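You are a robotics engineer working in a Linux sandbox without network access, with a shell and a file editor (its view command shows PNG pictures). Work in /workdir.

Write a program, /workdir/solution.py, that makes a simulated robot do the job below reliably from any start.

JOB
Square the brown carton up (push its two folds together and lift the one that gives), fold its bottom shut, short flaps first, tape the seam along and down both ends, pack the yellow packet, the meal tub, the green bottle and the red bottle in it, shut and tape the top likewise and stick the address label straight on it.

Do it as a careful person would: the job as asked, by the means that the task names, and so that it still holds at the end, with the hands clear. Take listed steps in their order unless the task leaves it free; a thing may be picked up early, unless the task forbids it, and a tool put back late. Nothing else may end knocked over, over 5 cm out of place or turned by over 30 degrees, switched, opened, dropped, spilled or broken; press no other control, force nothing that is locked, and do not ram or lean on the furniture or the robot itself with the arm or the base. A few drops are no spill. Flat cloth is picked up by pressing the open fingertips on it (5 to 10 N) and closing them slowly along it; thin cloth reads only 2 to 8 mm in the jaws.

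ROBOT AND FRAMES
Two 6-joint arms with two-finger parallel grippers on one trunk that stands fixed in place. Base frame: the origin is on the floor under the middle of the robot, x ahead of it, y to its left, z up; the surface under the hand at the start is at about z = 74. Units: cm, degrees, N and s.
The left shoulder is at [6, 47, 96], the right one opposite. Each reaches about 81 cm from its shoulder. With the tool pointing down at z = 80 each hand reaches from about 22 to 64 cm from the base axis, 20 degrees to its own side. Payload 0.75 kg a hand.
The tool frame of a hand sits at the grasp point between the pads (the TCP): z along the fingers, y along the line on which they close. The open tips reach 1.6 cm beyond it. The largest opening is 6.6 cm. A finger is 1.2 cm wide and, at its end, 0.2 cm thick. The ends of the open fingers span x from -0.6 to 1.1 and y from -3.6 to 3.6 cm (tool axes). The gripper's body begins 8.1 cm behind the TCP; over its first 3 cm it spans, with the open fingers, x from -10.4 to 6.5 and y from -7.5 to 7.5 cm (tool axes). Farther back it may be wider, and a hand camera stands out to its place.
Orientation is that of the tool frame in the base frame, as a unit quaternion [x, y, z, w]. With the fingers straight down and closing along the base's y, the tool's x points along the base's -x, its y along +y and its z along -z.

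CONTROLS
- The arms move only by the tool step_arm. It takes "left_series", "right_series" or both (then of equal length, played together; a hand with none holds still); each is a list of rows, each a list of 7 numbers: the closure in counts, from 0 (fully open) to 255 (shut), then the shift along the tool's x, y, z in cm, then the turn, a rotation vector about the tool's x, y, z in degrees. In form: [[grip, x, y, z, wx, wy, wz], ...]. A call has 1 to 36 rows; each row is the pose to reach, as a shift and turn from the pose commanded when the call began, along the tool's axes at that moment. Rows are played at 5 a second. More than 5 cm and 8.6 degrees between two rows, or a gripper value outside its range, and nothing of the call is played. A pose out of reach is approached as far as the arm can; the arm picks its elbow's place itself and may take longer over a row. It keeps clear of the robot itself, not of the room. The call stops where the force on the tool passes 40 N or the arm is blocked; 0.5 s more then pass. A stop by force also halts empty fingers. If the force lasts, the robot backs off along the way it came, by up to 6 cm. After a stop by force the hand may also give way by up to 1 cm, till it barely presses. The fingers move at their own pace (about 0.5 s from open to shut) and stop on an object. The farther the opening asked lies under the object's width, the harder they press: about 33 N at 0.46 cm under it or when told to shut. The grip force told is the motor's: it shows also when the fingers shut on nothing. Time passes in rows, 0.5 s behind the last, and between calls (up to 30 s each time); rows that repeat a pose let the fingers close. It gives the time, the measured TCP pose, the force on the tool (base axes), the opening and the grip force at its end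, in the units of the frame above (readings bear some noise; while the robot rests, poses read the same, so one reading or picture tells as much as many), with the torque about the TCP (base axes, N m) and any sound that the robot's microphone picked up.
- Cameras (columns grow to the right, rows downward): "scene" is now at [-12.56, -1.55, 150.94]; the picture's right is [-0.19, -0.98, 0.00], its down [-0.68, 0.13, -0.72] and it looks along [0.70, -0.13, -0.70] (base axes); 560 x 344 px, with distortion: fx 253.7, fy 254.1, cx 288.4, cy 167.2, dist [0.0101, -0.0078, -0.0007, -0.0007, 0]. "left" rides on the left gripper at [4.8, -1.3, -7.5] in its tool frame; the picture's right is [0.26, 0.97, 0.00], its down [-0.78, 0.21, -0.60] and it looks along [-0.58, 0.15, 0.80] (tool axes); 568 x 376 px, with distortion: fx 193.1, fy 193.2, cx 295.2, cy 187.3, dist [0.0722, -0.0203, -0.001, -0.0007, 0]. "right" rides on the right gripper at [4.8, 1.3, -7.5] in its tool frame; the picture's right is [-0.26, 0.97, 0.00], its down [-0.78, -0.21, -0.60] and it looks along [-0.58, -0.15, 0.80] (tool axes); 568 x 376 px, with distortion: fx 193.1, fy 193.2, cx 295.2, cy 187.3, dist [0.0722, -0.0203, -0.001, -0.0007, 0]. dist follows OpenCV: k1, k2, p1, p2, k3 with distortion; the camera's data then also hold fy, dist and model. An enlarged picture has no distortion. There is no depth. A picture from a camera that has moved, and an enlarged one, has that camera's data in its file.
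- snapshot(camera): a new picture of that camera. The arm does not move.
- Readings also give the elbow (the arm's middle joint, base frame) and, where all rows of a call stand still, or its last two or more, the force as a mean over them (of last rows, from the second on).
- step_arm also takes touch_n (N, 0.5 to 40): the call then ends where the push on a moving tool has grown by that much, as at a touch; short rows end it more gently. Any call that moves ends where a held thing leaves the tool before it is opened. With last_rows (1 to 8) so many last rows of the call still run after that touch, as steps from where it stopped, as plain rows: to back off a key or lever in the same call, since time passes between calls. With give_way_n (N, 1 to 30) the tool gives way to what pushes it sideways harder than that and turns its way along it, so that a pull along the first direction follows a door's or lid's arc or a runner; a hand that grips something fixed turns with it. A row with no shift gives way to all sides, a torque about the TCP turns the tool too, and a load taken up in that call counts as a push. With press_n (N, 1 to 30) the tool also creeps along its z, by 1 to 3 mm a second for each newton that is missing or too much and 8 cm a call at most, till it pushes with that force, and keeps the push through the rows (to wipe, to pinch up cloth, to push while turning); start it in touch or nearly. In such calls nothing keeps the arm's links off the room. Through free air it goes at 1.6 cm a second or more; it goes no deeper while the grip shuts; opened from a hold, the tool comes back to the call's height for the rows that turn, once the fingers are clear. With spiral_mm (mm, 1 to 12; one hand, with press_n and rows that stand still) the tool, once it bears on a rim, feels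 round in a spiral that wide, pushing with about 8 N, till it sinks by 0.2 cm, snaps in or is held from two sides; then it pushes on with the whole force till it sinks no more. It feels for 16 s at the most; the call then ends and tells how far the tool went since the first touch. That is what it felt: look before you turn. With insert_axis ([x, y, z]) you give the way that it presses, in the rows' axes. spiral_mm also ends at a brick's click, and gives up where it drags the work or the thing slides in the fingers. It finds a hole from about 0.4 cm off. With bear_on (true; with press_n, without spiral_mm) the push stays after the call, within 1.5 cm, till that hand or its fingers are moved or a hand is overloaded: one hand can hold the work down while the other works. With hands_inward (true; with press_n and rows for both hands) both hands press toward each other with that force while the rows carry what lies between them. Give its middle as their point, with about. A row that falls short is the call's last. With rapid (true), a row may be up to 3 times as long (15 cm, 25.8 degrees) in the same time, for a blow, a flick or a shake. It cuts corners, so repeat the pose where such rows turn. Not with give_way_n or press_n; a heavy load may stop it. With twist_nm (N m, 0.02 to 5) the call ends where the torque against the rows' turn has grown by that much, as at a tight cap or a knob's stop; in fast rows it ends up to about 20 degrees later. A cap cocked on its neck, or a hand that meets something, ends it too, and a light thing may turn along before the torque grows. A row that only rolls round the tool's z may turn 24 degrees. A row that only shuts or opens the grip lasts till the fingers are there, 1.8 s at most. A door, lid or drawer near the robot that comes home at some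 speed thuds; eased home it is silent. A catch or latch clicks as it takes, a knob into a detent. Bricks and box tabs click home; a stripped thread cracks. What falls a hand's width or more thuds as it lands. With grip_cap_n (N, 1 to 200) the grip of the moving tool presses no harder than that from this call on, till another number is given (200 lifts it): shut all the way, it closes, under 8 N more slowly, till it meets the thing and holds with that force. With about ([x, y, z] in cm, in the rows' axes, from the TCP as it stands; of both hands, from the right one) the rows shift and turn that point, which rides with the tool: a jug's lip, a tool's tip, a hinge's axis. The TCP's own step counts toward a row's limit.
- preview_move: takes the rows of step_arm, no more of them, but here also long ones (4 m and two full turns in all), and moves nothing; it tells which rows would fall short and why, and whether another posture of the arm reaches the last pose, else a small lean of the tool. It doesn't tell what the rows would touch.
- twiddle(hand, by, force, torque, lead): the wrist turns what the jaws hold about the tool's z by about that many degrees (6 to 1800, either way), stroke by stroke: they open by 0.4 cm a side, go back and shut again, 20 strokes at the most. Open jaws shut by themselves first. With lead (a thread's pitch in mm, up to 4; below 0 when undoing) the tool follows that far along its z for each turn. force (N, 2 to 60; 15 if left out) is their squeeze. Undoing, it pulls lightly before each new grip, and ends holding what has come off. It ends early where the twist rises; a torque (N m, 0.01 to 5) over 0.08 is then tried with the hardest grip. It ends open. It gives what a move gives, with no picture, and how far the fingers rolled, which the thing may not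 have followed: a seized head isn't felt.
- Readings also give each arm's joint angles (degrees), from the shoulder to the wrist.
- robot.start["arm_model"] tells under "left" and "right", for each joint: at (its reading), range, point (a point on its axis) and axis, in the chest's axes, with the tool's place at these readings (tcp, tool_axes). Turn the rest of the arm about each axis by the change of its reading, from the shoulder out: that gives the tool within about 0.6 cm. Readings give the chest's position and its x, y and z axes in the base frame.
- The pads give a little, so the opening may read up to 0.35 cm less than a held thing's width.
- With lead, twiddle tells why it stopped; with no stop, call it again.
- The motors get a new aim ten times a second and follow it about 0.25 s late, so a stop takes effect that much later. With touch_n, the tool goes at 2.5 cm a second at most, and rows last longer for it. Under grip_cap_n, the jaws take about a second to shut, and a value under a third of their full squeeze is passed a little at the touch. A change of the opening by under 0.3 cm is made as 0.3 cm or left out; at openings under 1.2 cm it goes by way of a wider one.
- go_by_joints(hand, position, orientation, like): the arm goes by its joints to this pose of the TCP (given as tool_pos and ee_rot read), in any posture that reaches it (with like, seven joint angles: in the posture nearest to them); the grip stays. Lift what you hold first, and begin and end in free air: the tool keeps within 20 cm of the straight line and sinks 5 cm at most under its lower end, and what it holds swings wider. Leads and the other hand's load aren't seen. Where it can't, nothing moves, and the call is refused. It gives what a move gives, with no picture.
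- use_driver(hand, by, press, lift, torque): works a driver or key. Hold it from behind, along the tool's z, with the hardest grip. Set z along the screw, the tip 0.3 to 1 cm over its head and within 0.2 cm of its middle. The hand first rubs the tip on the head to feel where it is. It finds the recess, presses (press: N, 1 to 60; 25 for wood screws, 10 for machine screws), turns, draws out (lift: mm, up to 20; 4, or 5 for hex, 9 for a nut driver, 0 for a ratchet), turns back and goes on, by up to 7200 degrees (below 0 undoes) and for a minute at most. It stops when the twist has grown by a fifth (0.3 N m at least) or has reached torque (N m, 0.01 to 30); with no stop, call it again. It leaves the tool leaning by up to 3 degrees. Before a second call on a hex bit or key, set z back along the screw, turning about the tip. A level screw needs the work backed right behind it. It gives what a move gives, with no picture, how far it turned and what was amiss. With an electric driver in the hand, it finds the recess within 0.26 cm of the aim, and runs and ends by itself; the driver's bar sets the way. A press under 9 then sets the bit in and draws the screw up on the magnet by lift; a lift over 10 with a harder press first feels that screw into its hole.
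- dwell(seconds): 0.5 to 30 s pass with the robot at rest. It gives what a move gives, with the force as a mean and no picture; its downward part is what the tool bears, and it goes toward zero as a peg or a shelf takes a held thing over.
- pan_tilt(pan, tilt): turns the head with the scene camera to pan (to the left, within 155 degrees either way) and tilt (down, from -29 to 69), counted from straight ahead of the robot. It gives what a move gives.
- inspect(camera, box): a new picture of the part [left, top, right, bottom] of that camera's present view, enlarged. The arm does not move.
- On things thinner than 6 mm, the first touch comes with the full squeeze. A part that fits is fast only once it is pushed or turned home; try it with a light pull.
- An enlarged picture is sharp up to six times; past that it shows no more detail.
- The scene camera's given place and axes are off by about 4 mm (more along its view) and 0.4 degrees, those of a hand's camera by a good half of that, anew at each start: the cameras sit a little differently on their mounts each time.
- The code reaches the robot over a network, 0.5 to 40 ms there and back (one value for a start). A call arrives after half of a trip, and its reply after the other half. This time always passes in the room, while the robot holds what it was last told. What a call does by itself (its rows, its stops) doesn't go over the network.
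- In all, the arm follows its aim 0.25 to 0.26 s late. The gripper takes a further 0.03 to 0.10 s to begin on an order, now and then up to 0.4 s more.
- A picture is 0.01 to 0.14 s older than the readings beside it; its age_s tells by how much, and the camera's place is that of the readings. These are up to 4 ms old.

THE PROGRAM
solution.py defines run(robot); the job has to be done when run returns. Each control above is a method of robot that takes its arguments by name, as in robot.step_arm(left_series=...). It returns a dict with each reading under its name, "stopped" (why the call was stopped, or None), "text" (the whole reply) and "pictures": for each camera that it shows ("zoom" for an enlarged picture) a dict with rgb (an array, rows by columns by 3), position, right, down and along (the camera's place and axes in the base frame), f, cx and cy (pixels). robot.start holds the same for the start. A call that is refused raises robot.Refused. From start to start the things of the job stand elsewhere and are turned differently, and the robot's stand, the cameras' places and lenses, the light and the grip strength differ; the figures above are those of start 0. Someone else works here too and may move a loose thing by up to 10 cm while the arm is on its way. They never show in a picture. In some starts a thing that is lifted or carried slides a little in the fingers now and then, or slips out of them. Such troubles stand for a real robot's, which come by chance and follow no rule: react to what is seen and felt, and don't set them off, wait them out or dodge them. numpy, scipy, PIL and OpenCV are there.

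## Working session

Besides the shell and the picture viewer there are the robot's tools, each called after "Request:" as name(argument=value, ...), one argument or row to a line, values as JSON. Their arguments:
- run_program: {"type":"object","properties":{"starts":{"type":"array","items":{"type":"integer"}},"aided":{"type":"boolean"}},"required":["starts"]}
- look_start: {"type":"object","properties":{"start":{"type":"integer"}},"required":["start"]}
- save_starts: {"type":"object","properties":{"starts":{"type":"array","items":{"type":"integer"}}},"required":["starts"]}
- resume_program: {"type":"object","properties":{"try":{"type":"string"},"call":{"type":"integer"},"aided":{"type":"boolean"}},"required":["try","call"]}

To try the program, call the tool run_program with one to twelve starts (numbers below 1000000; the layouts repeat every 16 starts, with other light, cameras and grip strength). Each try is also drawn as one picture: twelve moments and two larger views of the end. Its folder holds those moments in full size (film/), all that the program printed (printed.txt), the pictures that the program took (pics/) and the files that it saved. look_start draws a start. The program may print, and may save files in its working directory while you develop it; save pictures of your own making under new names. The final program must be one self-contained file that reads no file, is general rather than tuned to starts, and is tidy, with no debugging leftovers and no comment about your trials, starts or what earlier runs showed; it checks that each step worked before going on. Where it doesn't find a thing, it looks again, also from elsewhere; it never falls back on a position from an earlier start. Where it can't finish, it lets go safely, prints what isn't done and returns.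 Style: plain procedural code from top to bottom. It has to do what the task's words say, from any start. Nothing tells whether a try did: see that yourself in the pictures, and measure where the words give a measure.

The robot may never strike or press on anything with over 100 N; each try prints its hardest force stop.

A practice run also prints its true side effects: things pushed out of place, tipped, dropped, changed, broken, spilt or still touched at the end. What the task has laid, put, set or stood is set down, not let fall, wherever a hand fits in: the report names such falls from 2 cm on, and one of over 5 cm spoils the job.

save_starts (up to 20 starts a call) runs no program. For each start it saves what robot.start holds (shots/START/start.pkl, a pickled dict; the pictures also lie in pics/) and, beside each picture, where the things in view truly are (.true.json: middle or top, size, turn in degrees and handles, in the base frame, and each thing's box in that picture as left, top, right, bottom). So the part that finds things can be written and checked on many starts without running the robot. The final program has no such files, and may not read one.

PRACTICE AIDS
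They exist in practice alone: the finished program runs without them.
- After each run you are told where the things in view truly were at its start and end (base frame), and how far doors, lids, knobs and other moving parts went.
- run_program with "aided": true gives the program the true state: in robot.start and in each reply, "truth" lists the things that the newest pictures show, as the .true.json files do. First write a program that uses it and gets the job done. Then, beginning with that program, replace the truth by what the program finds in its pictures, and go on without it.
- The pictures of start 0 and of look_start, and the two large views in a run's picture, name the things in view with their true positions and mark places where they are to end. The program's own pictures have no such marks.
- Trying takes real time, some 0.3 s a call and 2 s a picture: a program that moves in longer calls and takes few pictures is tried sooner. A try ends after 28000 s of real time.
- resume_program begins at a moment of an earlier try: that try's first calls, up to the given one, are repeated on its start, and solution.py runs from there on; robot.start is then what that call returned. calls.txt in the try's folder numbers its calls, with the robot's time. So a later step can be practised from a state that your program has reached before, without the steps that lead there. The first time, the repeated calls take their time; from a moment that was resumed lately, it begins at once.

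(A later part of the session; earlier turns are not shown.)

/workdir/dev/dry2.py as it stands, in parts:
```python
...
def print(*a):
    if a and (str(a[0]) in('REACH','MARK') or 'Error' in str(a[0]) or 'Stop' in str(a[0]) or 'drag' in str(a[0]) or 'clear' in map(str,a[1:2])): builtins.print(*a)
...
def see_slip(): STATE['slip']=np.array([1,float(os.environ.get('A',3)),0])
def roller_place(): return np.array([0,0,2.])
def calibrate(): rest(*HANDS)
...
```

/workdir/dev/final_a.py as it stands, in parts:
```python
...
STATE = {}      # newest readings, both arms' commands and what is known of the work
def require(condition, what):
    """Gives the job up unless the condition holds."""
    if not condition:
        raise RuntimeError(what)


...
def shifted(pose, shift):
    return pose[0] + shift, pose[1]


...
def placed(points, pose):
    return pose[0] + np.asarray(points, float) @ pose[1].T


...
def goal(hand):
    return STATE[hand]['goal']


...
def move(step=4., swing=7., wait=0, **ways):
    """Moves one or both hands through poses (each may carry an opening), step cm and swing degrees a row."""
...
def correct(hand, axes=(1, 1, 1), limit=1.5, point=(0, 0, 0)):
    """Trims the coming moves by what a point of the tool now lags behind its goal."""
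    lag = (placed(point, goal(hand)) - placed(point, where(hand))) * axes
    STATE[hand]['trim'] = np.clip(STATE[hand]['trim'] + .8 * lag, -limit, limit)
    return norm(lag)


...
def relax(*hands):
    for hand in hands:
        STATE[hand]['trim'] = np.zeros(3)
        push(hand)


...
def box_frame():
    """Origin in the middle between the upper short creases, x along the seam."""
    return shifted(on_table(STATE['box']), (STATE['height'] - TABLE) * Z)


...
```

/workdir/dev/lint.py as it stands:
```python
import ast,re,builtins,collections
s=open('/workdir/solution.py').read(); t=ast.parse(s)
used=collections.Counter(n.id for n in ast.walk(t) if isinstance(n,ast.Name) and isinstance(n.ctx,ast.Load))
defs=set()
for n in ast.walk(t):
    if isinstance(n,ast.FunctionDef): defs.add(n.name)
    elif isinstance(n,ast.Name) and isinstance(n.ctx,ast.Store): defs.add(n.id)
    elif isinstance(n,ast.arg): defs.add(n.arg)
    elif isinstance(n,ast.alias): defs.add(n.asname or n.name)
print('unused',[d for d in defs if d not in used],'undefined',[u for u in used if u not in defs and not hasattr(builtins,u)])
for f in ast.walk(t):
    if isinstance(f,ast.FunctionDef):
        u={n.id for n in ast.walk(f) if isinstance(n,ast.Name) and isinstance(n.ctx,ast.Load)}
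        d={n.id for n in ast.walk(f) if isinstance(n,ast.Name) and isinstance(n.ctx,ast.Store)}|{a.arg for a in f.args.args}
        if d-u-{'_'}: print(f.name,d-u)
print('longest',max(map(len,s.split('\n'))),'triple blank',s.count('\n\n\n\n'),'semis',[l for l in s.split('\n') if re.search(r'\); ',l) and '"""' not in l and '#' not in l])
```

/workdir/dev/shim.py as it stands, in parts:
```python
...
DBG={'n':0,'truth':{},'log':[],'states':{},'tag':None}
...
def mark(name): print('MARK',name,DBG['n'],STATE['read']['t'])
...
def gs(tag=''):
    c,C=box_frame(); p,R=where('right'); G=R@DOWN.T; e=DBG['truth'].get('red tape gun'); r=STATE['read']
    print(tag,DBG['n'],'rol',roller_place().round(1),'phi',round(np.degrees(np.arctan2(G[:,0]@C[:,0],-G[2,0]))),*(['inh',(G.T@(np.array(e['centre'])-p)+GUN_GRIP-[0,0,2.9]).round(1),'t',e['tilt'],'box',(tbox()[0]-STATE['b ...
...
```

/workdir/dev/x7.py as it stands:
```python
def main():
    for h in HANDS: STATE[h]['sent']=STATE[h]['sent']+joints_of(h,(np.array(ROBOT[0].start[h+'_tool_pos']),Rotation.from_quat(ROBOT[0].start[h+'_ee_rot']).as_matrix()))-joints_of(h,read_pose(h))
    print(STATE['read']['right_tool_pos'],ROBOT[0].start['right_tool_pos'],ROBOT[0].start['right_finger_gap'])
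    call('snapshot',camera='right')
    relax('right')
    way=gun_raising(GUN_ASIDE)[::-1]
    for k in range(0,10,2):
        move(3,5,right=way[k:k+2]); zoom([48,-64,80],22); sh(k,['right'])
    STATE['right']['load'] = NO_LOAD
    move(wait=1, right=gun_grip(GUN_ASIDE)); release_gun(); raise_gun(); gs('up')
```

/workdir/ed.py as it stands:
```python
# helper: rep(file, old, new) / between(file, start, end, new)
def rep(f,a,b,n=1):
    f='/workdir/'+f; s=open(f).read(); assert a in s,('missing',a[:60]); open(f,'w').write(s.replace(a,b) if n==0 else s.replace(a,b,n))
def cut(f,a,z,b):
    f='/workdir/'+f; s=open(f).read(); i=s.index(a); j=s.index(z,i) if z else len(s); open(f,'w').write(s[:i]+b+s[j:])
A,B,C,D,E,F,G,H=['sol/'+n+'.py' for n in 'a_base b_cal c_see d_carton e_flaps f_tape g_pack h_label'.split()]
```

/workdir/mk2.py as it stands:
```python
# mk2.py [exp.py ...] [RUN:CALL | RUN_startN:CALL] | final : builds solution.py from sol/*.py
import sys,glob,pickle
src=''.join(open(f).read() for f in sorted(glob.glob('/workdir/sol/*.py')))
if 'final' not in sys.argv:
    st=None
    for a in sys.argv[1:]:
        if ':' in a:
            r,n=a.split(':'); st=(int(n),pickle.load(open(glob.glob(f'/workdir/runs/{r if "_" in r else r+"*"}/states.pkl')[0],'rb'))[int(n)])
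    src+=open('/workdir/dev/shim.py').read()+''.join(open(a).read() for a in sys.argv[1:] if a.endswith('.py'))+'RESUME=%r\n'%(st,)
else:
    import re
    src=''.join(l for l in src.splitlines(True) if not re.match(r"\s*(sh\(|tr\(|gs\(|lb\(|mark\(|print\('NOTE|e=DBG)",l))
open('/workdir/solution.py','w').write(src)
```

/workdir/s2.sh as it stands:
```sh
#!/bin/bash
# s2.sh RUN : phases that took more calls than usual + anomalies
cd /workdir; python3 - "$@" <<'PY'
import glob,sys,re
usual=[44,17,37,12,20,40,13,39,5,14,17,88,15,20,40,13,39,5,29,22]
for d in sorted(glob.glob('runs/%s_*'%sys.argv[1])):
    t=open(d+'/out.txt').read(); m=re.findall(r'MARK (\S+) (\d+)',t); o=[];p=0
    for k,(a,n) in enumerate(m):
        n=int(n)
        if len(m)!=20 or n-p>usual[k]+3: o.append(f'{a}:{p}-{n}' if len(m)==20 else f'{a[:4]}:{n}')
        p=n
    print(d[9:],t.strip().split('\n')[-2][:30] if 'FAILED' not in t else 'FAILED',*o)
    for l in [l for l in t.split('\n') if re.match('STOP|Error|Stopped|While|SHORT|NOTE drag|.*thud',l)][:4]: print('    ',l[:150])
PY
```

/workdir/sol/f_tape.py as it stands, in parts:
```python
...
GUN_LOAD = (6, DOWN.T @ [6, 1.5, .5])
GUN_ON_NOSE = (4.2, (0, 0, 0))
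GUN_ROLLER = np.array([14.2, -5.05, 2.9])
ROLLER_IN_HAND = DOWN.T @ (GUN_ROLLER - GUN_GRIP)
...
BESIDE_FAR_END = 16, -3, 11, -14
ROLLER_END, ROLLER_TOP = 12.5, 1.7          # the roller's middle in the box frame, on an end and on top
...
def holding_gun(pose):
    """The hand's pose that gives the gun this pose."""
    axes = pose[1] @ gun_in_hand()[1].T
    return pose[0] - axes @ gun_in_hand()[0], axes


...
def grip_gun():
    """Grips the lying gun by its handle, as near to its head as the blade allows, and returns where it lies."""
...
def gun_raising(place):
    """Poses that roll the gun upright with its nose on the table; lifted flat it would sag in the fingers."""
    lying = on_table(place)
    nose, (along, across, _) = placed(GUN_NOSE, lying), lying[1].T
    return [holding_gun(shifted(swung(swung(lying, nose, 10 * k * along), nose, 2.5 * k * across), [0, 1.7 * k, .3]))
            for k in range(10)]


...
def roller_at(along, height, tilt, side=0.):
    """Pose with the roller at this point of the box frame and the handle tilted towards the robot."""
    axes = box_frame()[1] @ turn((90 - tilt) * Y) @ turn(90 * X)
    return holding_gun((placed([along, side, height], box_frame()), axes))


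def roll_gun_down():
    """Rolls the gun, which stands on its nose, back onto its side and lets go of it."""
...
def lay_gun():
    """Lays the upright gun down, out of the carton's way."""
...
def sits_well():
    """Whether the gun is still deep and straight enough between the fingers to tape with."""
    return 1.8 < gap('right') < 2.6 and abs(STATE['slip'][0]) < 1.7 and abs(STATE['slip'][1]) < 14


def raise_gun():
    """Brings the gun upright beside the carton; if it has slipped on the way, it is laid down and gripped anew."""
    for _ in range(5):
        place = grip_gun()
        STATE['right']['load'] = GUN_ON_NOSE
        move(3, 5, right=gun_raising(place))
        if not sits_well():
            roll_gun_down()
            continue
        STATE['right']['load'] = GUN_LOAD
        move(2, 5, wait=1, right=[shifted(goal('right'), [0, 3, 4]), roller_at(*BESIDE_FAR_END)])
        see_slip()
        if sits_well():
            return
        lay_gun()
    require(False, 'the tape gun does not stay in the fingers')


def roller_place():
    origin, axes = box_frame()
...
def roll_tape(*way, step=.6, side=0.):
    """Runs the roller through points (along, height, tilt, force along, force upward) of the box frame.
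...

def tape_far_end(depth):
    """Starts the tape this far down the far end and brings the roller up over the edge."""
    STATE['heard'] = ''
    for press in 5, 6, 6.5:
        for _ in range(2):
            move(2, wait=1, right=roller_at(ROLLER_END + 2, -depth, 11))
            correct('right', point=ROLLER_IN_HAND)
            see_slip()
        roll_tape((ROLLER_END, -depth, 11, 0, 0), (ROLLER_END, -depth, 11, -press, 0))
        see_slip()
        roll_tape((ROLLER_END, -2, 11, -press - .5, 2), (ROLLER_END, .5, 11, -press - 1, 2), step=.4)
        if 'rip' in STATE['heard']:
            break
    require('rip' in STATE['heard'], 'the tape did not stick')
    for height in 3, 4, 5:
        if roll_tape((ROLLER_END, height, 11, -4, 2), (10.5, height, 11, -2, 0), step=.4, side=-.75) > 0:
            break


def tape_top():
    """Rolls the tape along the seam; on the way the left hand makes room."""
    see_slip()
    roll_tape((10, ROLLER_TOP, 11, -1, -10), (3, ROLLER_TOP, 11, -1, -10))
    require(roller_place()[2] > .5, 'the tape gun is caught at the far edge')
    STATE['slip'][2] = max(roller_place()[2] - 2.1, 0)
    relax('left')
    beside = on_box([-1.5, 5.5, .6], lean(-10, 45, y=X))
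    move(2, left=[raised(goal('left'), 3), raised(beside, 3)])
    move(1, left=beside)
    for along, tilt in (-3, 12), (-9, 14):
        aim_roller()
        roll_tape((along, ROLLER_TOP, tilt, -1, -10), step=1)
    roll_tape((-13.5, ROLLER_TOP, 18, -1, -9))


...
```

```bash
cd /workdir && cat > /tmp/e.py <<'EOF'
exec(open('ed.py').read())
rep(F,"holding_gun((placed([along, side, height], box_frame()), axes))","holding_gun((placed([along, side, height], box_frame()) - axes @ GUN_ROLLER, axes))")
cut(F,"def raise_gun():","def roller_place():",'''def raise_gun():
    """Brings the gun upright beside the carton; if it has slipped on the way, it is laid down and gripped anew."""
    for _ in range(5):
        place = grip_gun()
        STATE['right']['load'] = GUN_ON_NOSE
        move(3, 5, right=gun_raising(place))
        if not sits_well():
            roll_gun_down()
            continue
        STATE['right']['load'] = GUN_LOAD
        move(2, 5, wait=1, right=[shifted(goal('right'), [0, 3, 4]), roller_at(*BESIDE_FAR_END)])
        see_slip()
        if sits_well():
            return
        lay_gun()
    require(False, 'the tape gun does not stay in the fingers')


''')
cut(F,"def tape_far_end(depth):","def tape_top():",'''def start_tape(depth):
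    """Presses the tape on this far down the far end, rolls it up to the edge and tells whether it unreels."""
    STATE['heard'] = ''
    for press in 5, 6, 6.5:
        for _ in range(2):
            move(2, wait=1, right=roller_at(ROLLER_END + 2, -depth, 11))
            correct('right', point=ROLLER_IN_HAND)
            see_slip()
        if not sits_well():
            return False
        roll_tape((ROLLER_END, -depth, 11, 0, 0), (ROLLER_END, -depth, 11, -press, 0))
        see_slip()
        roll_tape((ROLLER_END, -2, 11, -press - .5, 2), (ROLLER_END, .5, 11, -press - 1, 2), step=.4)
        if 'rip' in STATE['heard']:
            return True
    return False


def tape_far_end(depth):
    """Takes up the gun, starts the tape this far down the far end and brings the roller over the edge."""
    for _ in range(3):
        raise_gun()
        mark('gun')
        if start_tape(depth):
            break
        relax('right')
        move(2, right=[roller_at(*BESIDE_FAR_END[:3]), roller_at(*BESIDE_FAR_END)])
        lay_gun()
    else:
        require(False, 'the tape did not stick')
    for height in 3, 4, 5:
        if roll_tape((ROLLER_END, height, 11, -4, 2), (10.5, height, 11, -2, 0), step=.4, side=-.75) > 0:
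            break


''')
rep(F,"        raise_gun()\n        mark('gun')\n        tape_far_end","        tape_far_end")
EOF
python3 /tmp/e.py && python3 mk2.py && python3 dev/dry2.py | grep -v "MARK\|steer" | tail -20; grep -h "NOTE slip" runs/08[568]_*/out.txt | python3 -c "
import sys,re,numpy as np
a=np.array([[float(x) for x in re.findall(r'-?\d+\.?\d*(?:e-?\+?\d+)?',l)][:5] for l in sys.stdin])
print(len(a)); print(np.percentile(a[:,1],[0,1,5,50,95,99,100]).round(2)); print(np.percentile(a[:,2],[0,1,5,50,95,99,100]).round(1))"
```

```text
CLEAR 25 ['erect_carton:888', 'square_up:839', 'overbend_walls:812', 'send_rows:222'] hands 99 table -0.4
CLEAR 26 ['erect_carton:888', 'square_up:839', 'overbend_walls:814', 'roll:804', 'send_rows:222'] hands 99 table -0.6
CLEAR 27 ['erect_carton:888', 'square_up:839', 'overbend_walls:815', 'roll:804', 'send_rows:222'] hands 99 table -0.6
CLEAR 39 ['erect_carton:888', 'square_up:839', 'overbend_walls:812', 'send_rows:222'] hands 99 table -0.4
CLEAR 40 ['erect_carton:888', 'square_up:839', 'overbend_walls:814', 'roll:804', 'send_rows:222'] hands 99 table -0.6
CLEAR 41 ['erect_carton:888', 'square_up:839', 'overbend_walls:815', 'roll:804', 'send_rows:222'] hands 99 table -0.6
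CLEAR 365 ['seal:1309', 'tape_top:1251', 'send_rows:222'] hands 1.8 table 9.7
402
[-1.84 -0.63 -0.5  -0.03  0.34  0.49  1.36]
[-5.9 -2.6 -0.7  2.9  7.4  9.8 21.8]
```

```bash
cd /workdir && grep -H "NOTE slip" runs/08[568]_*/out.txt | awk '{gsub(/[\[\]]/," "); if ($4>1.2||$4<-1.2||$5>12) print}' | cut -c1-120; cat > dev/x7.py <<'EOF'
_st=start_tape
def start_tape(depth):
    DBG['k']=DBG.get('k',0)+1
    if DBG['k']==1:
        move(2, wait=1, right=roller_at(ROLLER_END + 2, -depth, 11)); correct('right', point=ROLLER_IN_HAND); gs('forced')
        return False
    return _st(depth)
EOF
python3 mk2.py dev/x7.py
```

```text
runs/085_start11/out.txt:NOTE slip 189   0.21 12.83  0.    19
runs/085_start12/out.txt:NOTE slip 447  1.36 9.24 0.21  7
runs/085_start12/out.txt:NOTE slip 450  -0.14 21.09  0.21  12
runs/085_start12/out.txt:NOTE slip 453  -1.07 21.77  0.21  9
runs/085_start12/out.txt:NOTE slip 455  -1.84 -0.66  0.21  5
```

Request:
run_program(
  starts=[32,204,208,209],
  aided=true,
)

```text
start 32: the program ran to its end; ended at 988 s after 544 calls; force stops 0; side effects: none; picture: runs/093_start32/film.png
truly, at the start (base frame, cm): brown carton middle [46.9, -6.2, 74.2], turned -105.0 degrees; yellow packet middle [48.5, 30.7, 75.7], turned -106.0 degrees; brown carton inside top [42.3, -5.0, 81.8], turned -105.0 degrees; meal tub middle [40.2, 18.0, 76.2], turned 96.0 degrees; green bottle middle [47.9, 21.9, 78.2], turned -126.0 degrees; red bottle middle [52.5, 12.1, 78.2], turned -118.0 degrees; address label middle [62.0, 21.0, 81.5], turned -93.0 degrees; brown carton back bottom flap middle [34.1, -18.2, 75.1], turned to 0.0 degrees (shut 90.0, open 0.0); brown carton front bottom flap middle [38.1, -3.8, 74.2], turned to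 0.0 degrees (shut 90.0, open 0.0); brown carton left bottom flap middle [39.4, -0.5, 74.8], turned to 0.0 degrees (shut 90.0, open 0.0); brown carton back wall middle [42.9, -20.7, 75.1], turned to 178.0 degrees (shut 90.0, open 0.0); brown carton left wall middle [47.8, -2.8, 74.8], turned to 2.0 degrees (shut 90.0, open 0.0); brown carton back top flap middle [51.7, -23.1, 75.1], turned to 0.0 degrees (shut 90.0, open 0.0); brown carton front top flap middle [55.7, -8.6, 74.2], turned to 0.0 degrees (shut 90.0, open 0.0); brown carton left top flap middle [56.2, -5.1, 74.8], turned to 0.0 degrees (shut 90.0, open 0.0); label feeder middle [64.5, 20.8, 77.7], turned -93.0 degrees
truly, at the end (base frame, cm): brown carton middle [43.3, -0.5, 79.5], turned -4.0 degrees; address label middle [42.9, -4.8, 85.0], turned -95.0 degrees; red tape gun middle [51.5, -46.3, 76.9], turned -10.0 degrees
truly, parts that move: brown carton back bottom flap turns from 90 (shut) to 0 (open) degrees: 0 at the start, 0 to 90.4 on the way, 90 at the end; brown carton front bottom flap turns from 90 (shut) to 0 (open) degrees: 0 at the start, 0 to 90.3 on the way, 90 at the end; brown carton left bottom flap turns from 90 (shut) to 0 (open) degrees: 0 at the start, 0 to 90 on the way, 89.7 at the end; brown carton back wall turns from 90 (shut) to 0 (open) degrees: 178 at the start, 45 to 178 on the way, 91 at the end; brown carton left wall turns from 90 (shut) to 0 (open) degrees: 2 at the start, 2 to 135 on the way, 89 at the end; brown carton back top flap turns from 90 (shut) to 0 (open) degrees: 0 at the start, -39.7 to 90.3 on the way, 90 at the end; brown carton front top flap turns from 90 (shut) to 0 (open) degrees: 0 at the start, -1.2 to 90.3 on the way, 90.2 at the end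; brown carton left top flap turns from 90 (shut) to 0 (open) degrees: 0 at the start, -0.4 to 97.3 on the way, 89.9 at the end

start 204: the program ran to its end; ended at 985 s after 543 calls; force stops 0; side effects: none; picture: runs/093_start204/film.png
truly, at the start (base frame, cm): brown carton middle [45.0, -4.0, 74.2], turned -90.0 degrees; yellow packet middle [41.3, 27.4, 75.7], turned -143.0 degrees; brown carton inside top [40.3, -4.0, 81.8], turned -90.0 degrees; meal tub middle [46.5, 11.5, 76.2], turned 140.0 degrees; green bottle middle [33.4, 18.3, 78.2], turned -108.0 degrees; red bottle middle [32.8, 25.7, 78.2], turned -63.0 degrees; address label middle [56.0, 17.0, 81.5], turned -90.0 degrees; brown carton back bottom flap middle [35.9, -19.0, 75.1], turned to 0.0 degrees (shut 90.0, open 0.0); brown carton front bottom flap middle [35.9, -4.0, 74.2], turned to 0.0 degrees (shut 90.0, open 0.0); brown carton left bottom flap middle [36.3, -0.5, 74.8], turned to 0.0 degrees (shut 90.0, open 0.0); brown carton back wall middle [45.0, -19.0, 75.1], turned to 178.0 degrees (shut 90.0, open 0.0); brown carton left wall middle [45.0, -0.5, 74.8], turned to 2.0 degrees (shut 90.0, open 0.0); brown carton back top flap middle [54.1, -19.0, 75.1], turned to 0.0 degrees (shut 90.0, open 0.0); brown carton front top flap middle [54.1, -4.0, 74.2], turned to 0.0 degrees (shut 90.0, open 0.0); brown carton left top flap middle [53.7, -0.5, 74.8], turned to 0.0 degrees (shut 90.0, open 0.0); red tape gun middle [46.4, -42.1, 76.9], turned 10.0 degrees
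truly, at the end (base frame, cm): brown carton middle [42.8, -0.2, 79.5], turned -4.0 degrees; address label middle [42.8, -4.3, 85.0], turned -94.0 degrees; red tape gun middle [46.4, -42.4, 76.9], turned 10.0 degrees
truly, parts that move: brown carton back bottom flap turns from 90 (shut) to 0 (open) degrees: 0 at the start, 0 to 90.3 on the way, 90 at the end; brown carton front bottom flap turns from 90 (shut) to 0 (open) degrees: 0 at the start, 0 to 90.3 on the way, 90 at the end; brown carton left bottom flap turns from 90 (shut) to 0 (open) degrees: 0 at the start, 0 to 90 on the way, 89.7 at the end; brown carton back wall turns from 90 (shut) to 0 (open) degrees: 178 at the start, 45 to 178 on the way, 91.1 at the end; brown carton left wall turns from 90 (shut) to 0 (open) degrees: 2 at the start, 2 to 135 on the way, 88.9 at the end; brown carton back top flap turns from 90 (shut) to 0 (open) degrees: 0 at the start, -40.4 to 90.3 on the way, 90.1 at the end; brown carton front top flap turns from 90 (shut) to 0 (open) degrees: 0 at the start, -3.1 to 90.3 on the way, 90.2 at the end; brown carton left top flap turns from 90 (shut) to 0 (open) degrees: 0 at the start, -1.9 to 98.2 on the way, 89.9 at the end

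start 208: the program ran to its end; ended at 998 s after 541 calls; force stops 0; side effects: none; picture: runs/093_start208/film.png
truly, at the start (base frame, cm): yellow packet middle [48.5, 30.7, 75.7], turned -106.0 degrees; brown carton inside top [42.3, -5.0, 81.8], turned -105.0 degrees; meal tub middle [40.2, 18.0, 76.2], turned 96.0 degrees; green bottle middle [47.9, 21.9, 78.2], turned -126.0 degrees; red bottle middle [52.5, 12.1, 78.2], turned -118.0 degrees; address label middle [62.0, 21.0, 81.5], turned -93.0 degrees; brown carton front bottom flap middle [38.1, -3.8, 74.2], turned to 0.0 degrees (shut 90.0, open 0.0); brown carton left bottom flap middle [39.4, -0.5, 74.8], turned to 0.0 degrees (shut 90.0, open 0.0); brown carton back bottom flap middle [34.1, -18.2, 75.1], turned to 0.0 degrees (shut 90.0, open 0.0); brown carton left wall middle [47.8, -2.8, 74.8], turned to 2.0 degrees (shut 90.0, open 0.0); brown carton back wall middle [42.9, -20.7, 75.1], turned to 178.0 degrees (shut 90.0, open 0.0); brown carton left top flap middle [56.2, -5.1, 74.8], turned to 0.0 degrees (shut 90.0, open 0.0); brown carton front top flap middle [55.7, -8.6, 74.2], turned to 0.0 degrees (shut 90.0, open 0.0); brown carton back top flap middle [51.7, -23.1, 75.1], turned to 0.0 degrees (shut 90.0, open 0.0); label feeder middle [64.5, 20.8, 77.7], turned -93.0 degrees
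truly, at the end (base frame, cm): brown carton middle [43.4, -0.2, 79.5], turned -5.0 degrees; address label middle [43.2, -4.4, 85.0], turned -96.0 degrees; red tape gun middle [51.5, -46.1, 76.9], turned -9.0 degrees
truly, parts that move: brown carton front bottom flap turns from 90 (shut) to 0 (open) degrees: 0 at the start, 0 to 90.3 on the way, 90 at the end; brown carton left bottom flap turns from 90 (shut) to 0 (open) degrees: 0 at the start, 0 to 98.5 on the way, 89.7 at the end; brown carton back bottom flap turns from 90 (shut) to 0 (open) degrees: 0 at the start, 0 to 90.4 on the way, 90 at the end; brown carton left wall turns from 90 (shut) to 0 (open) degrees: 2 at the start, 2 to 135 on the way, 88.9 at the end; brown carton back wall turns from 90 (shut) to 0 (open) degrees: 178 at the start, 45 to 178 on the way, 91.1 at the end; brown carton left top flap turns from 90 (shut) to 0 (open) degrees: 0 at the start, -0.2 to 98.7 on the way, 89.9 at the end; brown carton front top flap turns from 90 (shut) to 0 (open) degrees: 0 at the start, -0.3 to 90.3 on the way, 90.2 at the end; brown carton back top flap turns from 90 (shut) to 0 (open) degrees: 0 at the start, -41 to 90.3 on the way, 90 at the end

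start 209: the program ran to its end; ended at 969 s after 529 calls; force stops 0; side effects: none; picture: runs/093_start209/film.png
truly, at the start (base frame, cm): brown carton middle [47.8, -8.0, 74.2], turned -87.0 degrees; yellow packet middle [52.6, 28.3, 75.7], turned -81.0 degrees; brown carton inside top [43.1, -8.2, 81.8], turned -87.0 degrees; meal tub middle [41.1, 14.1, 76.2], turned 123.0 degrees; green bottle middle [49.2, 15.5, 78.2], turned 88.0 degrees; red bottle middle [35.2, 24.2, 78.2], turned 130.0 degrees; address label middle [62.9, 14.4, 81.5], turned -88.0 degrees; brown carton left bottom flap middle [38.9, -4.8, 74.8], turned to 0.0 degrees (shut 90.0, open 0.0); brown carton front bottom flap middle [38.7, -8.4, 74.2], turned to 0.0 degrees (shut 90.0, open 0.0); brown carton left wall middle [47.7, -4.5, 74.8], turned to 2.0 degrees (shut 90.0, open 0.0); brown carton back bottom flap middle [39.4, -23.3, 75.1], turned to 0.0 degrees (shut 90.0, open 0.0); brown carton back wall middle [48.5, -22.9, 75.1], turned to 178.0 degrees (shut 90.0, open 0.0); brown carton left top flap middle [56.4, -4.1, 74.8], turned to 0.0 degrees (shut 90.0, open 0.0); brown carton front top flap middle [56.9, -7.6, 74.2], turned to 0.0 degrees (shut 90.0, open 0.0); brown carton back top flap middle [57.6, -22.5, 75.1], turned to 0.0 degrees (shut 90.0, open 0.0); label feeder middle [65.5, 14.5, 77.7], turned -88.0 degrees
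truly, at the end (base frame, cm): brown carton middle [43.8, 0.2, 79.5], turned -6.0 degrees; address label middle [43.6, -4.0, 85.0], turned -95.0 degrees; red tape gun middle [56.9, -42.9, 76.9], turned 29.0 degrees
truly, parts that move: brown carton left bottom flap turns from 90 (shut) to 0 (open) degrees: 0 at the start, 0 to 90 on the way, 89.7 at the end; brown carton front bottom flap turns from 90 (shut) to 0 (open) degrees: 0 at the start, 0 to 90.3 on the way, 90 at the end; brown carton left wall turns from 90 (shut) to 0 (open) degrees: 2 at the start, 2 to 135 on the way, 88.9 at the end; brown carton back bottom flap turns from 90 (shut) to 0 (open) degrees: 0 at the start, 0 to 90.4 on the way, 90 at the end; brown carton back wall turns from 90 (shut) to 0 (open) degrees: 178 at the start, 45 to 178 on the way, 91.1 at the end; brown carton left top flap turns from 90 (shut) to 0 (open) degrees: 0 at the start, 0 to 96.3 on the way, 89.9 at the end; brown carton front top flap turns from 90 (shut) to 0 (open) degrees: 0 at the start, -0.8 to 90.3 on the way, 90.2 at the end; brown carton back top flap turns from 90 (shut) to 0 (open) degrees: 0 at the start, -39.8 to 90.3 on the way, 90.1 at the end
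```

```bash
cd /workdir && ./s2.sh 093; python3 mk2.py final && python3 dev/lint.py && cp solution.py dev/final_b.py; cat sol/g_pack.py
```

```text
start204 The carton is packed, taped an cali:44 slid:60 squa:96 erec:108 crea:127 shut:167 gun:185 gun:212 tape:249 seal:254 turn:268 spre:285 pack:358 pack:372 crea:392 shut:432 gun:449 tape:486 seal:491 stic:518 put_:543
start208 The carton is packed, taped an cali:44 slid:63 squa:99 erec:111 crea:130 shut:170 gun:186 gun:208 tape:245 seal:250 turn:264 spre:280 pack:361 pack:376 crea:394 shut:434 gun:451 tape:488 seal:493 stic:521 put_:541
start209 The carton is packed, taped an cali:44 slid:60 squa:97 erec:109 crea:129 shut:169 gun:182 gun:204 tape:241 seal:246 turn:260 spre:276 pack:350 pack:364 crea:384 shut:424 gun:437 tape:474 seal:479 stic:509 put_:529
start32 The carton is packed, taped an cali:44 slid:64 squa:101 erec:113 crea:133 shut:173 gun:189 gun:215 tape:252 seal:257 turn:271 spre:287 pack:365 pack:378 crea:398 shut:438 gun:450 tape:487 seal:492 stic:520 put_:544
unused ['run', '_'] undefined ['trouble', 'more']
longest 117 triple blank 0 semis []
# ---------------------------------------------------------------- turning the carton over

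FLIP_SPOT = np.array([41, -15.5, 0])    # where the turned carton is set down, clear of the goods
PACK_SPOT = np.array([37.5, -4.5, 0])   # where the left hand reaches into it
SHUT_SPOT = np.array([43.3, -8, -2])    # where its top is shut and taped
HOLD_HEIGHT = 13.6                      # of the fingertips on the carton that stands on its top flaps
FULL_HEIGHT = 18.4


def on_walls(place, height, roll=0., out=0.):
    """Poses of both hands with their fingertips on the long walls of the rolled carton."""
    body = shifted(on_table(place), height * Z)[0], turn(place[2] * Z) @ turn(-roll * Y)
    slope = np.radians(26 * np.cos(np.radians(roll)) ** 3)
    reach = SHORT / 2 + BOARD + .8 * abs(np.sin(slope)) + out
    return {hand: tip_at(placed(side * reach * Y, body), body[1] @ frame([0, -side, -np.tan(slope)], x=Z))
            for hand, side in zip(HANDS, (1, -1))}


def move_both(*steps, **pace):
    require(move(**pace, **{hand: [step[hand] for step in steps] for hand in HANDS}), 'the carton got stuck')


def turn_over():
    """Takes the carton between both hands, rolls it over and sets it on its taped bottom."""
    place, low = STATE['box'][:3], FULL_HEIGHT - HOLD_HEIGHT
    grip(left=0)
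    move_both(on_walls(place, 28, out=5), on_walls(place, HOLD_HEIGHT + .7, out=1.5), wait=1)
    for hand in HANDS:
        correct(hand)
    move_both(on_walls(place, HOLD_HEIGHT), step=.5)
    for force in 5, 10:
        push('left', -force * Y)
        push('right', force * Y)
        move_both(on_walls(place, HOLD_HEIGHT))
    middle = (place + FLIP_SPOT) / 2
    move_both(on_walls(place, HOLD_HEIGHT + 2.5), on_walls(middle, 21), step=1)
    for hand in HANDS:
        correct(hand, (0, 0, 1))
    tr('up')
    move_both(*[on_walls(middle, 21, roll) for roll in range(5, 181, 5)], on_walls(FLIP_SPOT, 17, 180), step=1.5)
    move_both(on_walls(FLIP_SPOT, low + 2, 180), step=1.5)
    tr('low')
    move_both(on_walls(FLIP_SPOT, low - .2, 180), step=.5, wait=1)
    for hand in HANDS:
        push(hand)
    move_both(on_walls(FLIP_SPOT, low, 180, 1.5), step=.5)
    move_both(on_walls(FLIP_SPOT, 15, 180, 2), on_walls(FLIP_SPOT, 26, 180, 5))
    STATE.update(box=np.r_[FLIP_SPOT, np.zeros(5)], height=TABLE + 10.4, clear=TABLE + 22)
    rest(*HANDS)
    see_box([0] * 4)


def on_long_flap(hand, outward=0.):
    """Pose that pinches the long flap on the hand's side, with the flap bent outward by this angle."""
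    side = 1 if hand == 'left' else -1
    pose = on_box([-2 * (side > 0), side * (SHORT + BOARD) / 2, 4.4], lean(-25 * (side > 0), 0, x=-X))
    return about_crease(pose, [0, side * SHORT / 2, .4], -side * outward * X)


def pinch(hand, pose):
    travel(hand, backed(pose, 6) + (5.5,), TABLE + 22)
    settle(hand)
    move(1.5, **{hand: pose})
    grip(**{hand: 0})
    require(gap(hand) > .12, 'a top flap could not be gripped')


def unpinch():
    relax(*HANDS)
    grip(right=4.5)
    grip(left=4.5)
    move_both({hand: backed(goal(hand), 9) for hand in HANDS}, step=2)
    rest(*HANDS)


def spread_box():
    """Brings the carton within the left hand's reach and bends its right flap out of that hand's way."""
    here = on_long_flap('right')
    there = carried(here, STATE['box'], PACK_SPOT)
    pinch('right', here)
    move(1.2, 2, right=[raised(here, 1.2), raised(there, 1.2)], wait=1)
    correct('right')
    move(.4, right=there)
    STATE['box'][:3] = PACK_SPOT
    see_box([0] * 4)
    pinch('left', on_long_flap('left'))
    push('left', -4 * Z)
    move(right=[about_crease(there, [0, -SHORT / 2, .4], angle * X) for angle in np.r_[5:91:5, 85:39:-5]])
    sh('bent'); tr()
    unpinch()
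    see_box([0, 0, 0, -40])


def return_box():
    """Bends the spread flap back, past upright since it springs out again, and slides the carton back."""
    outward = -STATE['box'][7]
    pinch('right', on_long_flap('right', outward))
    move(right=[on_long_flap('right', angle) for angle in np.r_[outward:-22:-5, -22:9:5]])
    pinch('left', on_long_flap('left'))
    move_both({hand: raised(carried(goal(hand), STATE['box'], SHUT_SPOT), .3) for hand in HANDS},
              step=.5, wait=1)
    STATE['box'][:3] = SHUT_SPOT
    unpinch()
    see_box([0, 0, 0, -7])


# ---------------------------------------------------------------- packing

# Half length, half width and height of each thing.
SIZES = {'yellow packet': (3.75, 2.25, 3.5), 'meal tub': (2.6, 2.6, 4.5), 'green bottle': (2, 2, 8.5),
         'red bottle': (2, 2, 8.5), 'label': (7, 6, 7.5)}
# Width and height of the grip, the hand's lean, and the thing's x, y and the hand's yaw in the carton.
GOODS = {'yellow packet': (4.4, 2.7, 21, (2.5, -3.1, 100)), 'meal tub': (5.2, 3.7, 21, (-3.1, -3.9, 72)),
         'green bottle': (2.5, 8.4, 36, (8.4, -4.4, 155)), 'red bottle': (2.5, 8.5, 4, (-8.5, -1.5, 0))}
GOODS_AREA = np.array([[46, 20], [18, 12]])     # its middle and half size
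FLOOR = .75


def hand_points(opening):
    """Points on the fingers and on the gripper's body, in the tool frame."""
    def filled(*spans):
        return block(*[np.linspace(a, b, int(b - a) + 2) for a, b in spans])

    half = opening / 2
    fingers = [block((-.5 - 2.2 * t, 1 + 1.8 * t), (-half - .3 - 3.5 * t, half + .3 + 3.5 * t), (1.6 - 9 * t,))
               for t in np.linspace(0, 1, 10)]
    return np.vstack(fingers + [filled((-2.5, 2.5), (-7.5, 7.5), (-9, -8.1)),
                                filled((-10.4, -6), (-2.2, 2.2), (-12, -9.6)),
                                filled((4.5, 6.5), (-2.6, 2.6), (-9.5, -7.2)), drum((3.5, -12), (3.5, -17))])


def clearance(points, obstacles):
    """Least distance of the points from blocks on the table, each given as (place, size)."""
    least = np.inf
    for place, size in obstacles:
        origin, axes = on_table(place)
        beyond = abs((points - origin) @ axes) - size
        least = min(least, (norm(np.maximum(beyond, 0)) + np.minimum(beyond.max(1), 0)).min())
    return least


def roomiest(point, yaws, slants, opening, obstacles, shift=0):
    """The room that the left hand has at the point and after the shift, and its pose with the most room."""
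    points, now = hand_points(opening), joints_of('left', goal('left'))
    options = []
    for yaw, slant in itertools.product(yaws, slants):
        pose = point, turn(yaw * Z) @ lean(slant, 0, x=X)
        room = min(clearance(np.r_[placed(points, pose), placed(points, pose) + shift], obstacles), 2)
        room += min(reach_margin('left', pose), 0) / 5
        cost = abs(slant - slants[0]) / 12 + abs(joints_of('left', pose) - now).max() / 200
        options.append((room - cost, room, pose))
    return max(options, key=lambda option: option[0])[1:]


def plan_grip(name, place, obstacles):
    width, height, slant, _ = GOODS[name]
    yaws = place[2] + np.array([0, 180]) if name in YAWS else range(0, 360, 10)
    slants = slant + np.array([0, -6, 6, -12, 12] if height < 5 else [0])
    return roomiest(placed(height * Z, on_table(place)), yaws, slants, min(width + 2, OPEN), obstacles)


def drag_clear(name, place, obstacles):
    """Slides a low thing away from its neighbours, with the fingertips on its top."""
    def merit(shift):
        track = np.vstack([placed(SHAPES[name][0][1], on_table(place + shift * t)) for t in (.3, .6, 1)])
        if clearance(track, obstacles) < .2 or (abs((place + shift)[:2] - GOODS_AREA[0]) > GOODS_AREA[1]).any():
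            return -np.inf
        return min(plan_grip(name, place + shift, obstacles)[0], 1.5) - norm(shift) / 10

    shift = max(drum((3, 0), (6, 0))[::2], key=merit)
    top = placed((SIZES[name][2] + 1.6) * Z, on_table(place)) - unit(shift)
    _, pose = roomiest(top, range(0, 360, 20), (0, 12, 24), 1.5, obstacles, shift)
    print('NOTE drag', shift, _)
    travel('left', raised(pose, 5) + (1.5,))
    settle('left')
    move(1, left=pose)
    push('left', -5 * Z)
    move(.6, wait=1, left=[pose, pose, shifted(pose, shift + unit(shift))])
    relax('left')
    move(1, left=raised(where('left'), 4))
    withdraw('left')


def pick(name, neighbours, may_drag):
    """Grips the thing with the left hand and tells whether it is held."""
    view = snapshot('scene')
    obstacles = [(search(view, other)[0], SIZES[other]) for other in neighbours]
    obstacles.append((STATE['box'], (LONG / 2 + BOARD, SHORT / 2 + BOARD, FULL_HEIGHT)))
    width, height = GOODS[name][:2]
    place = find(name)
    room, pose = plan_grip(name, place, obstacles)
    print('NOTE', name, 'room', round(room, 1), joints_of('left', pose).round())
    if room < .2 and height < 5 and may_drag:
        drag_clear(name, place, obstacles)
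        return False
    far, near = raised(backed(pose, 4.5), 5) + (OPEN,), raised(pose, 3.5) + (min(width + 2, OPEN),)
    if approach('left', name, place, far, near) is None:
        return False
    for _ in range(2):
        settle('left')
    move(.8, wait=1, left=raised(goal('left'), -3.5))
    sh('pick',['left'])
    if where('left')[0][2] < TABLE + height + .9:
        settle('left')
        grip(left=0)
    return abs(gap('left') - width) < .6


def put_in(name):
    """Carries the gripped thing over the flaps and sets it on the carton's floor; tells whether it arrived."""
    width, height, slant, (x, y, yaw) = GOODS[name]

    def inside(up, share=1.):
        point = placed([x * share, y * share, FLOOR + height], on_table(STATE['box']))
        return raised((point, box_frame()[1] @ turn(yaw * Z) @ lean(slant, 0, x=X)), up)

    taken = goal('left')
    move(2.5, 6, left=[raised(taken, up) for up in (4, 10, 16, 22)] + [inside(21, .7)], wait=1)
    if gap('left') < width - .8:
        return False
    correct('left')
    move(2, left=[inside(16, .7), inside(11, .75)], wait=1)
    correct('left')
    move(1.5, left=[inside(7, .9), inside(4.5)], wait=1)
    sh('in',['left'])
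    correct('left', (1, 1, 0))
    for aside in (0, 0), (0, -.8), (-.7 * np.sign(x), -.4), (.7 * np.sign(x), -.4), (0, .8):
        if any(aside):
            move(1.5, left=inside(5))
        move(.8, wait=1, left=[shifted(inside(up), [*aside, 0]) for up in (4.5, -.1)])
        sh('down',['left'])
        if is_down('left', 1.2):
            break
    require(is_down('left', 4), f'there is no room for the {name}')
    held = gap('left') > width - .8
    grip(left=min(width + 1, OPEN))
    move(1.5, left=[inside(3), inside(7, .85), inside(12, .7)])
    move(left=inside(22 - height, .7))
    return held


def pack():
    spread_box()
    mark('spread')
    waiting = list(GOODS)
    while waiting:
        name = waiting.pop(0)
        for attempt in range(7):
            if pick(name, waiting + ['label'], attempt < 4) and put_in(name):
                break
            grip(left=OPEN)
            withdraw('left')
        else:
            require(False, f'the {name} could not be packed')
        rest('left')
        see_box([0, 0, 0, -40])
    mark('packed')
    return_box()
```

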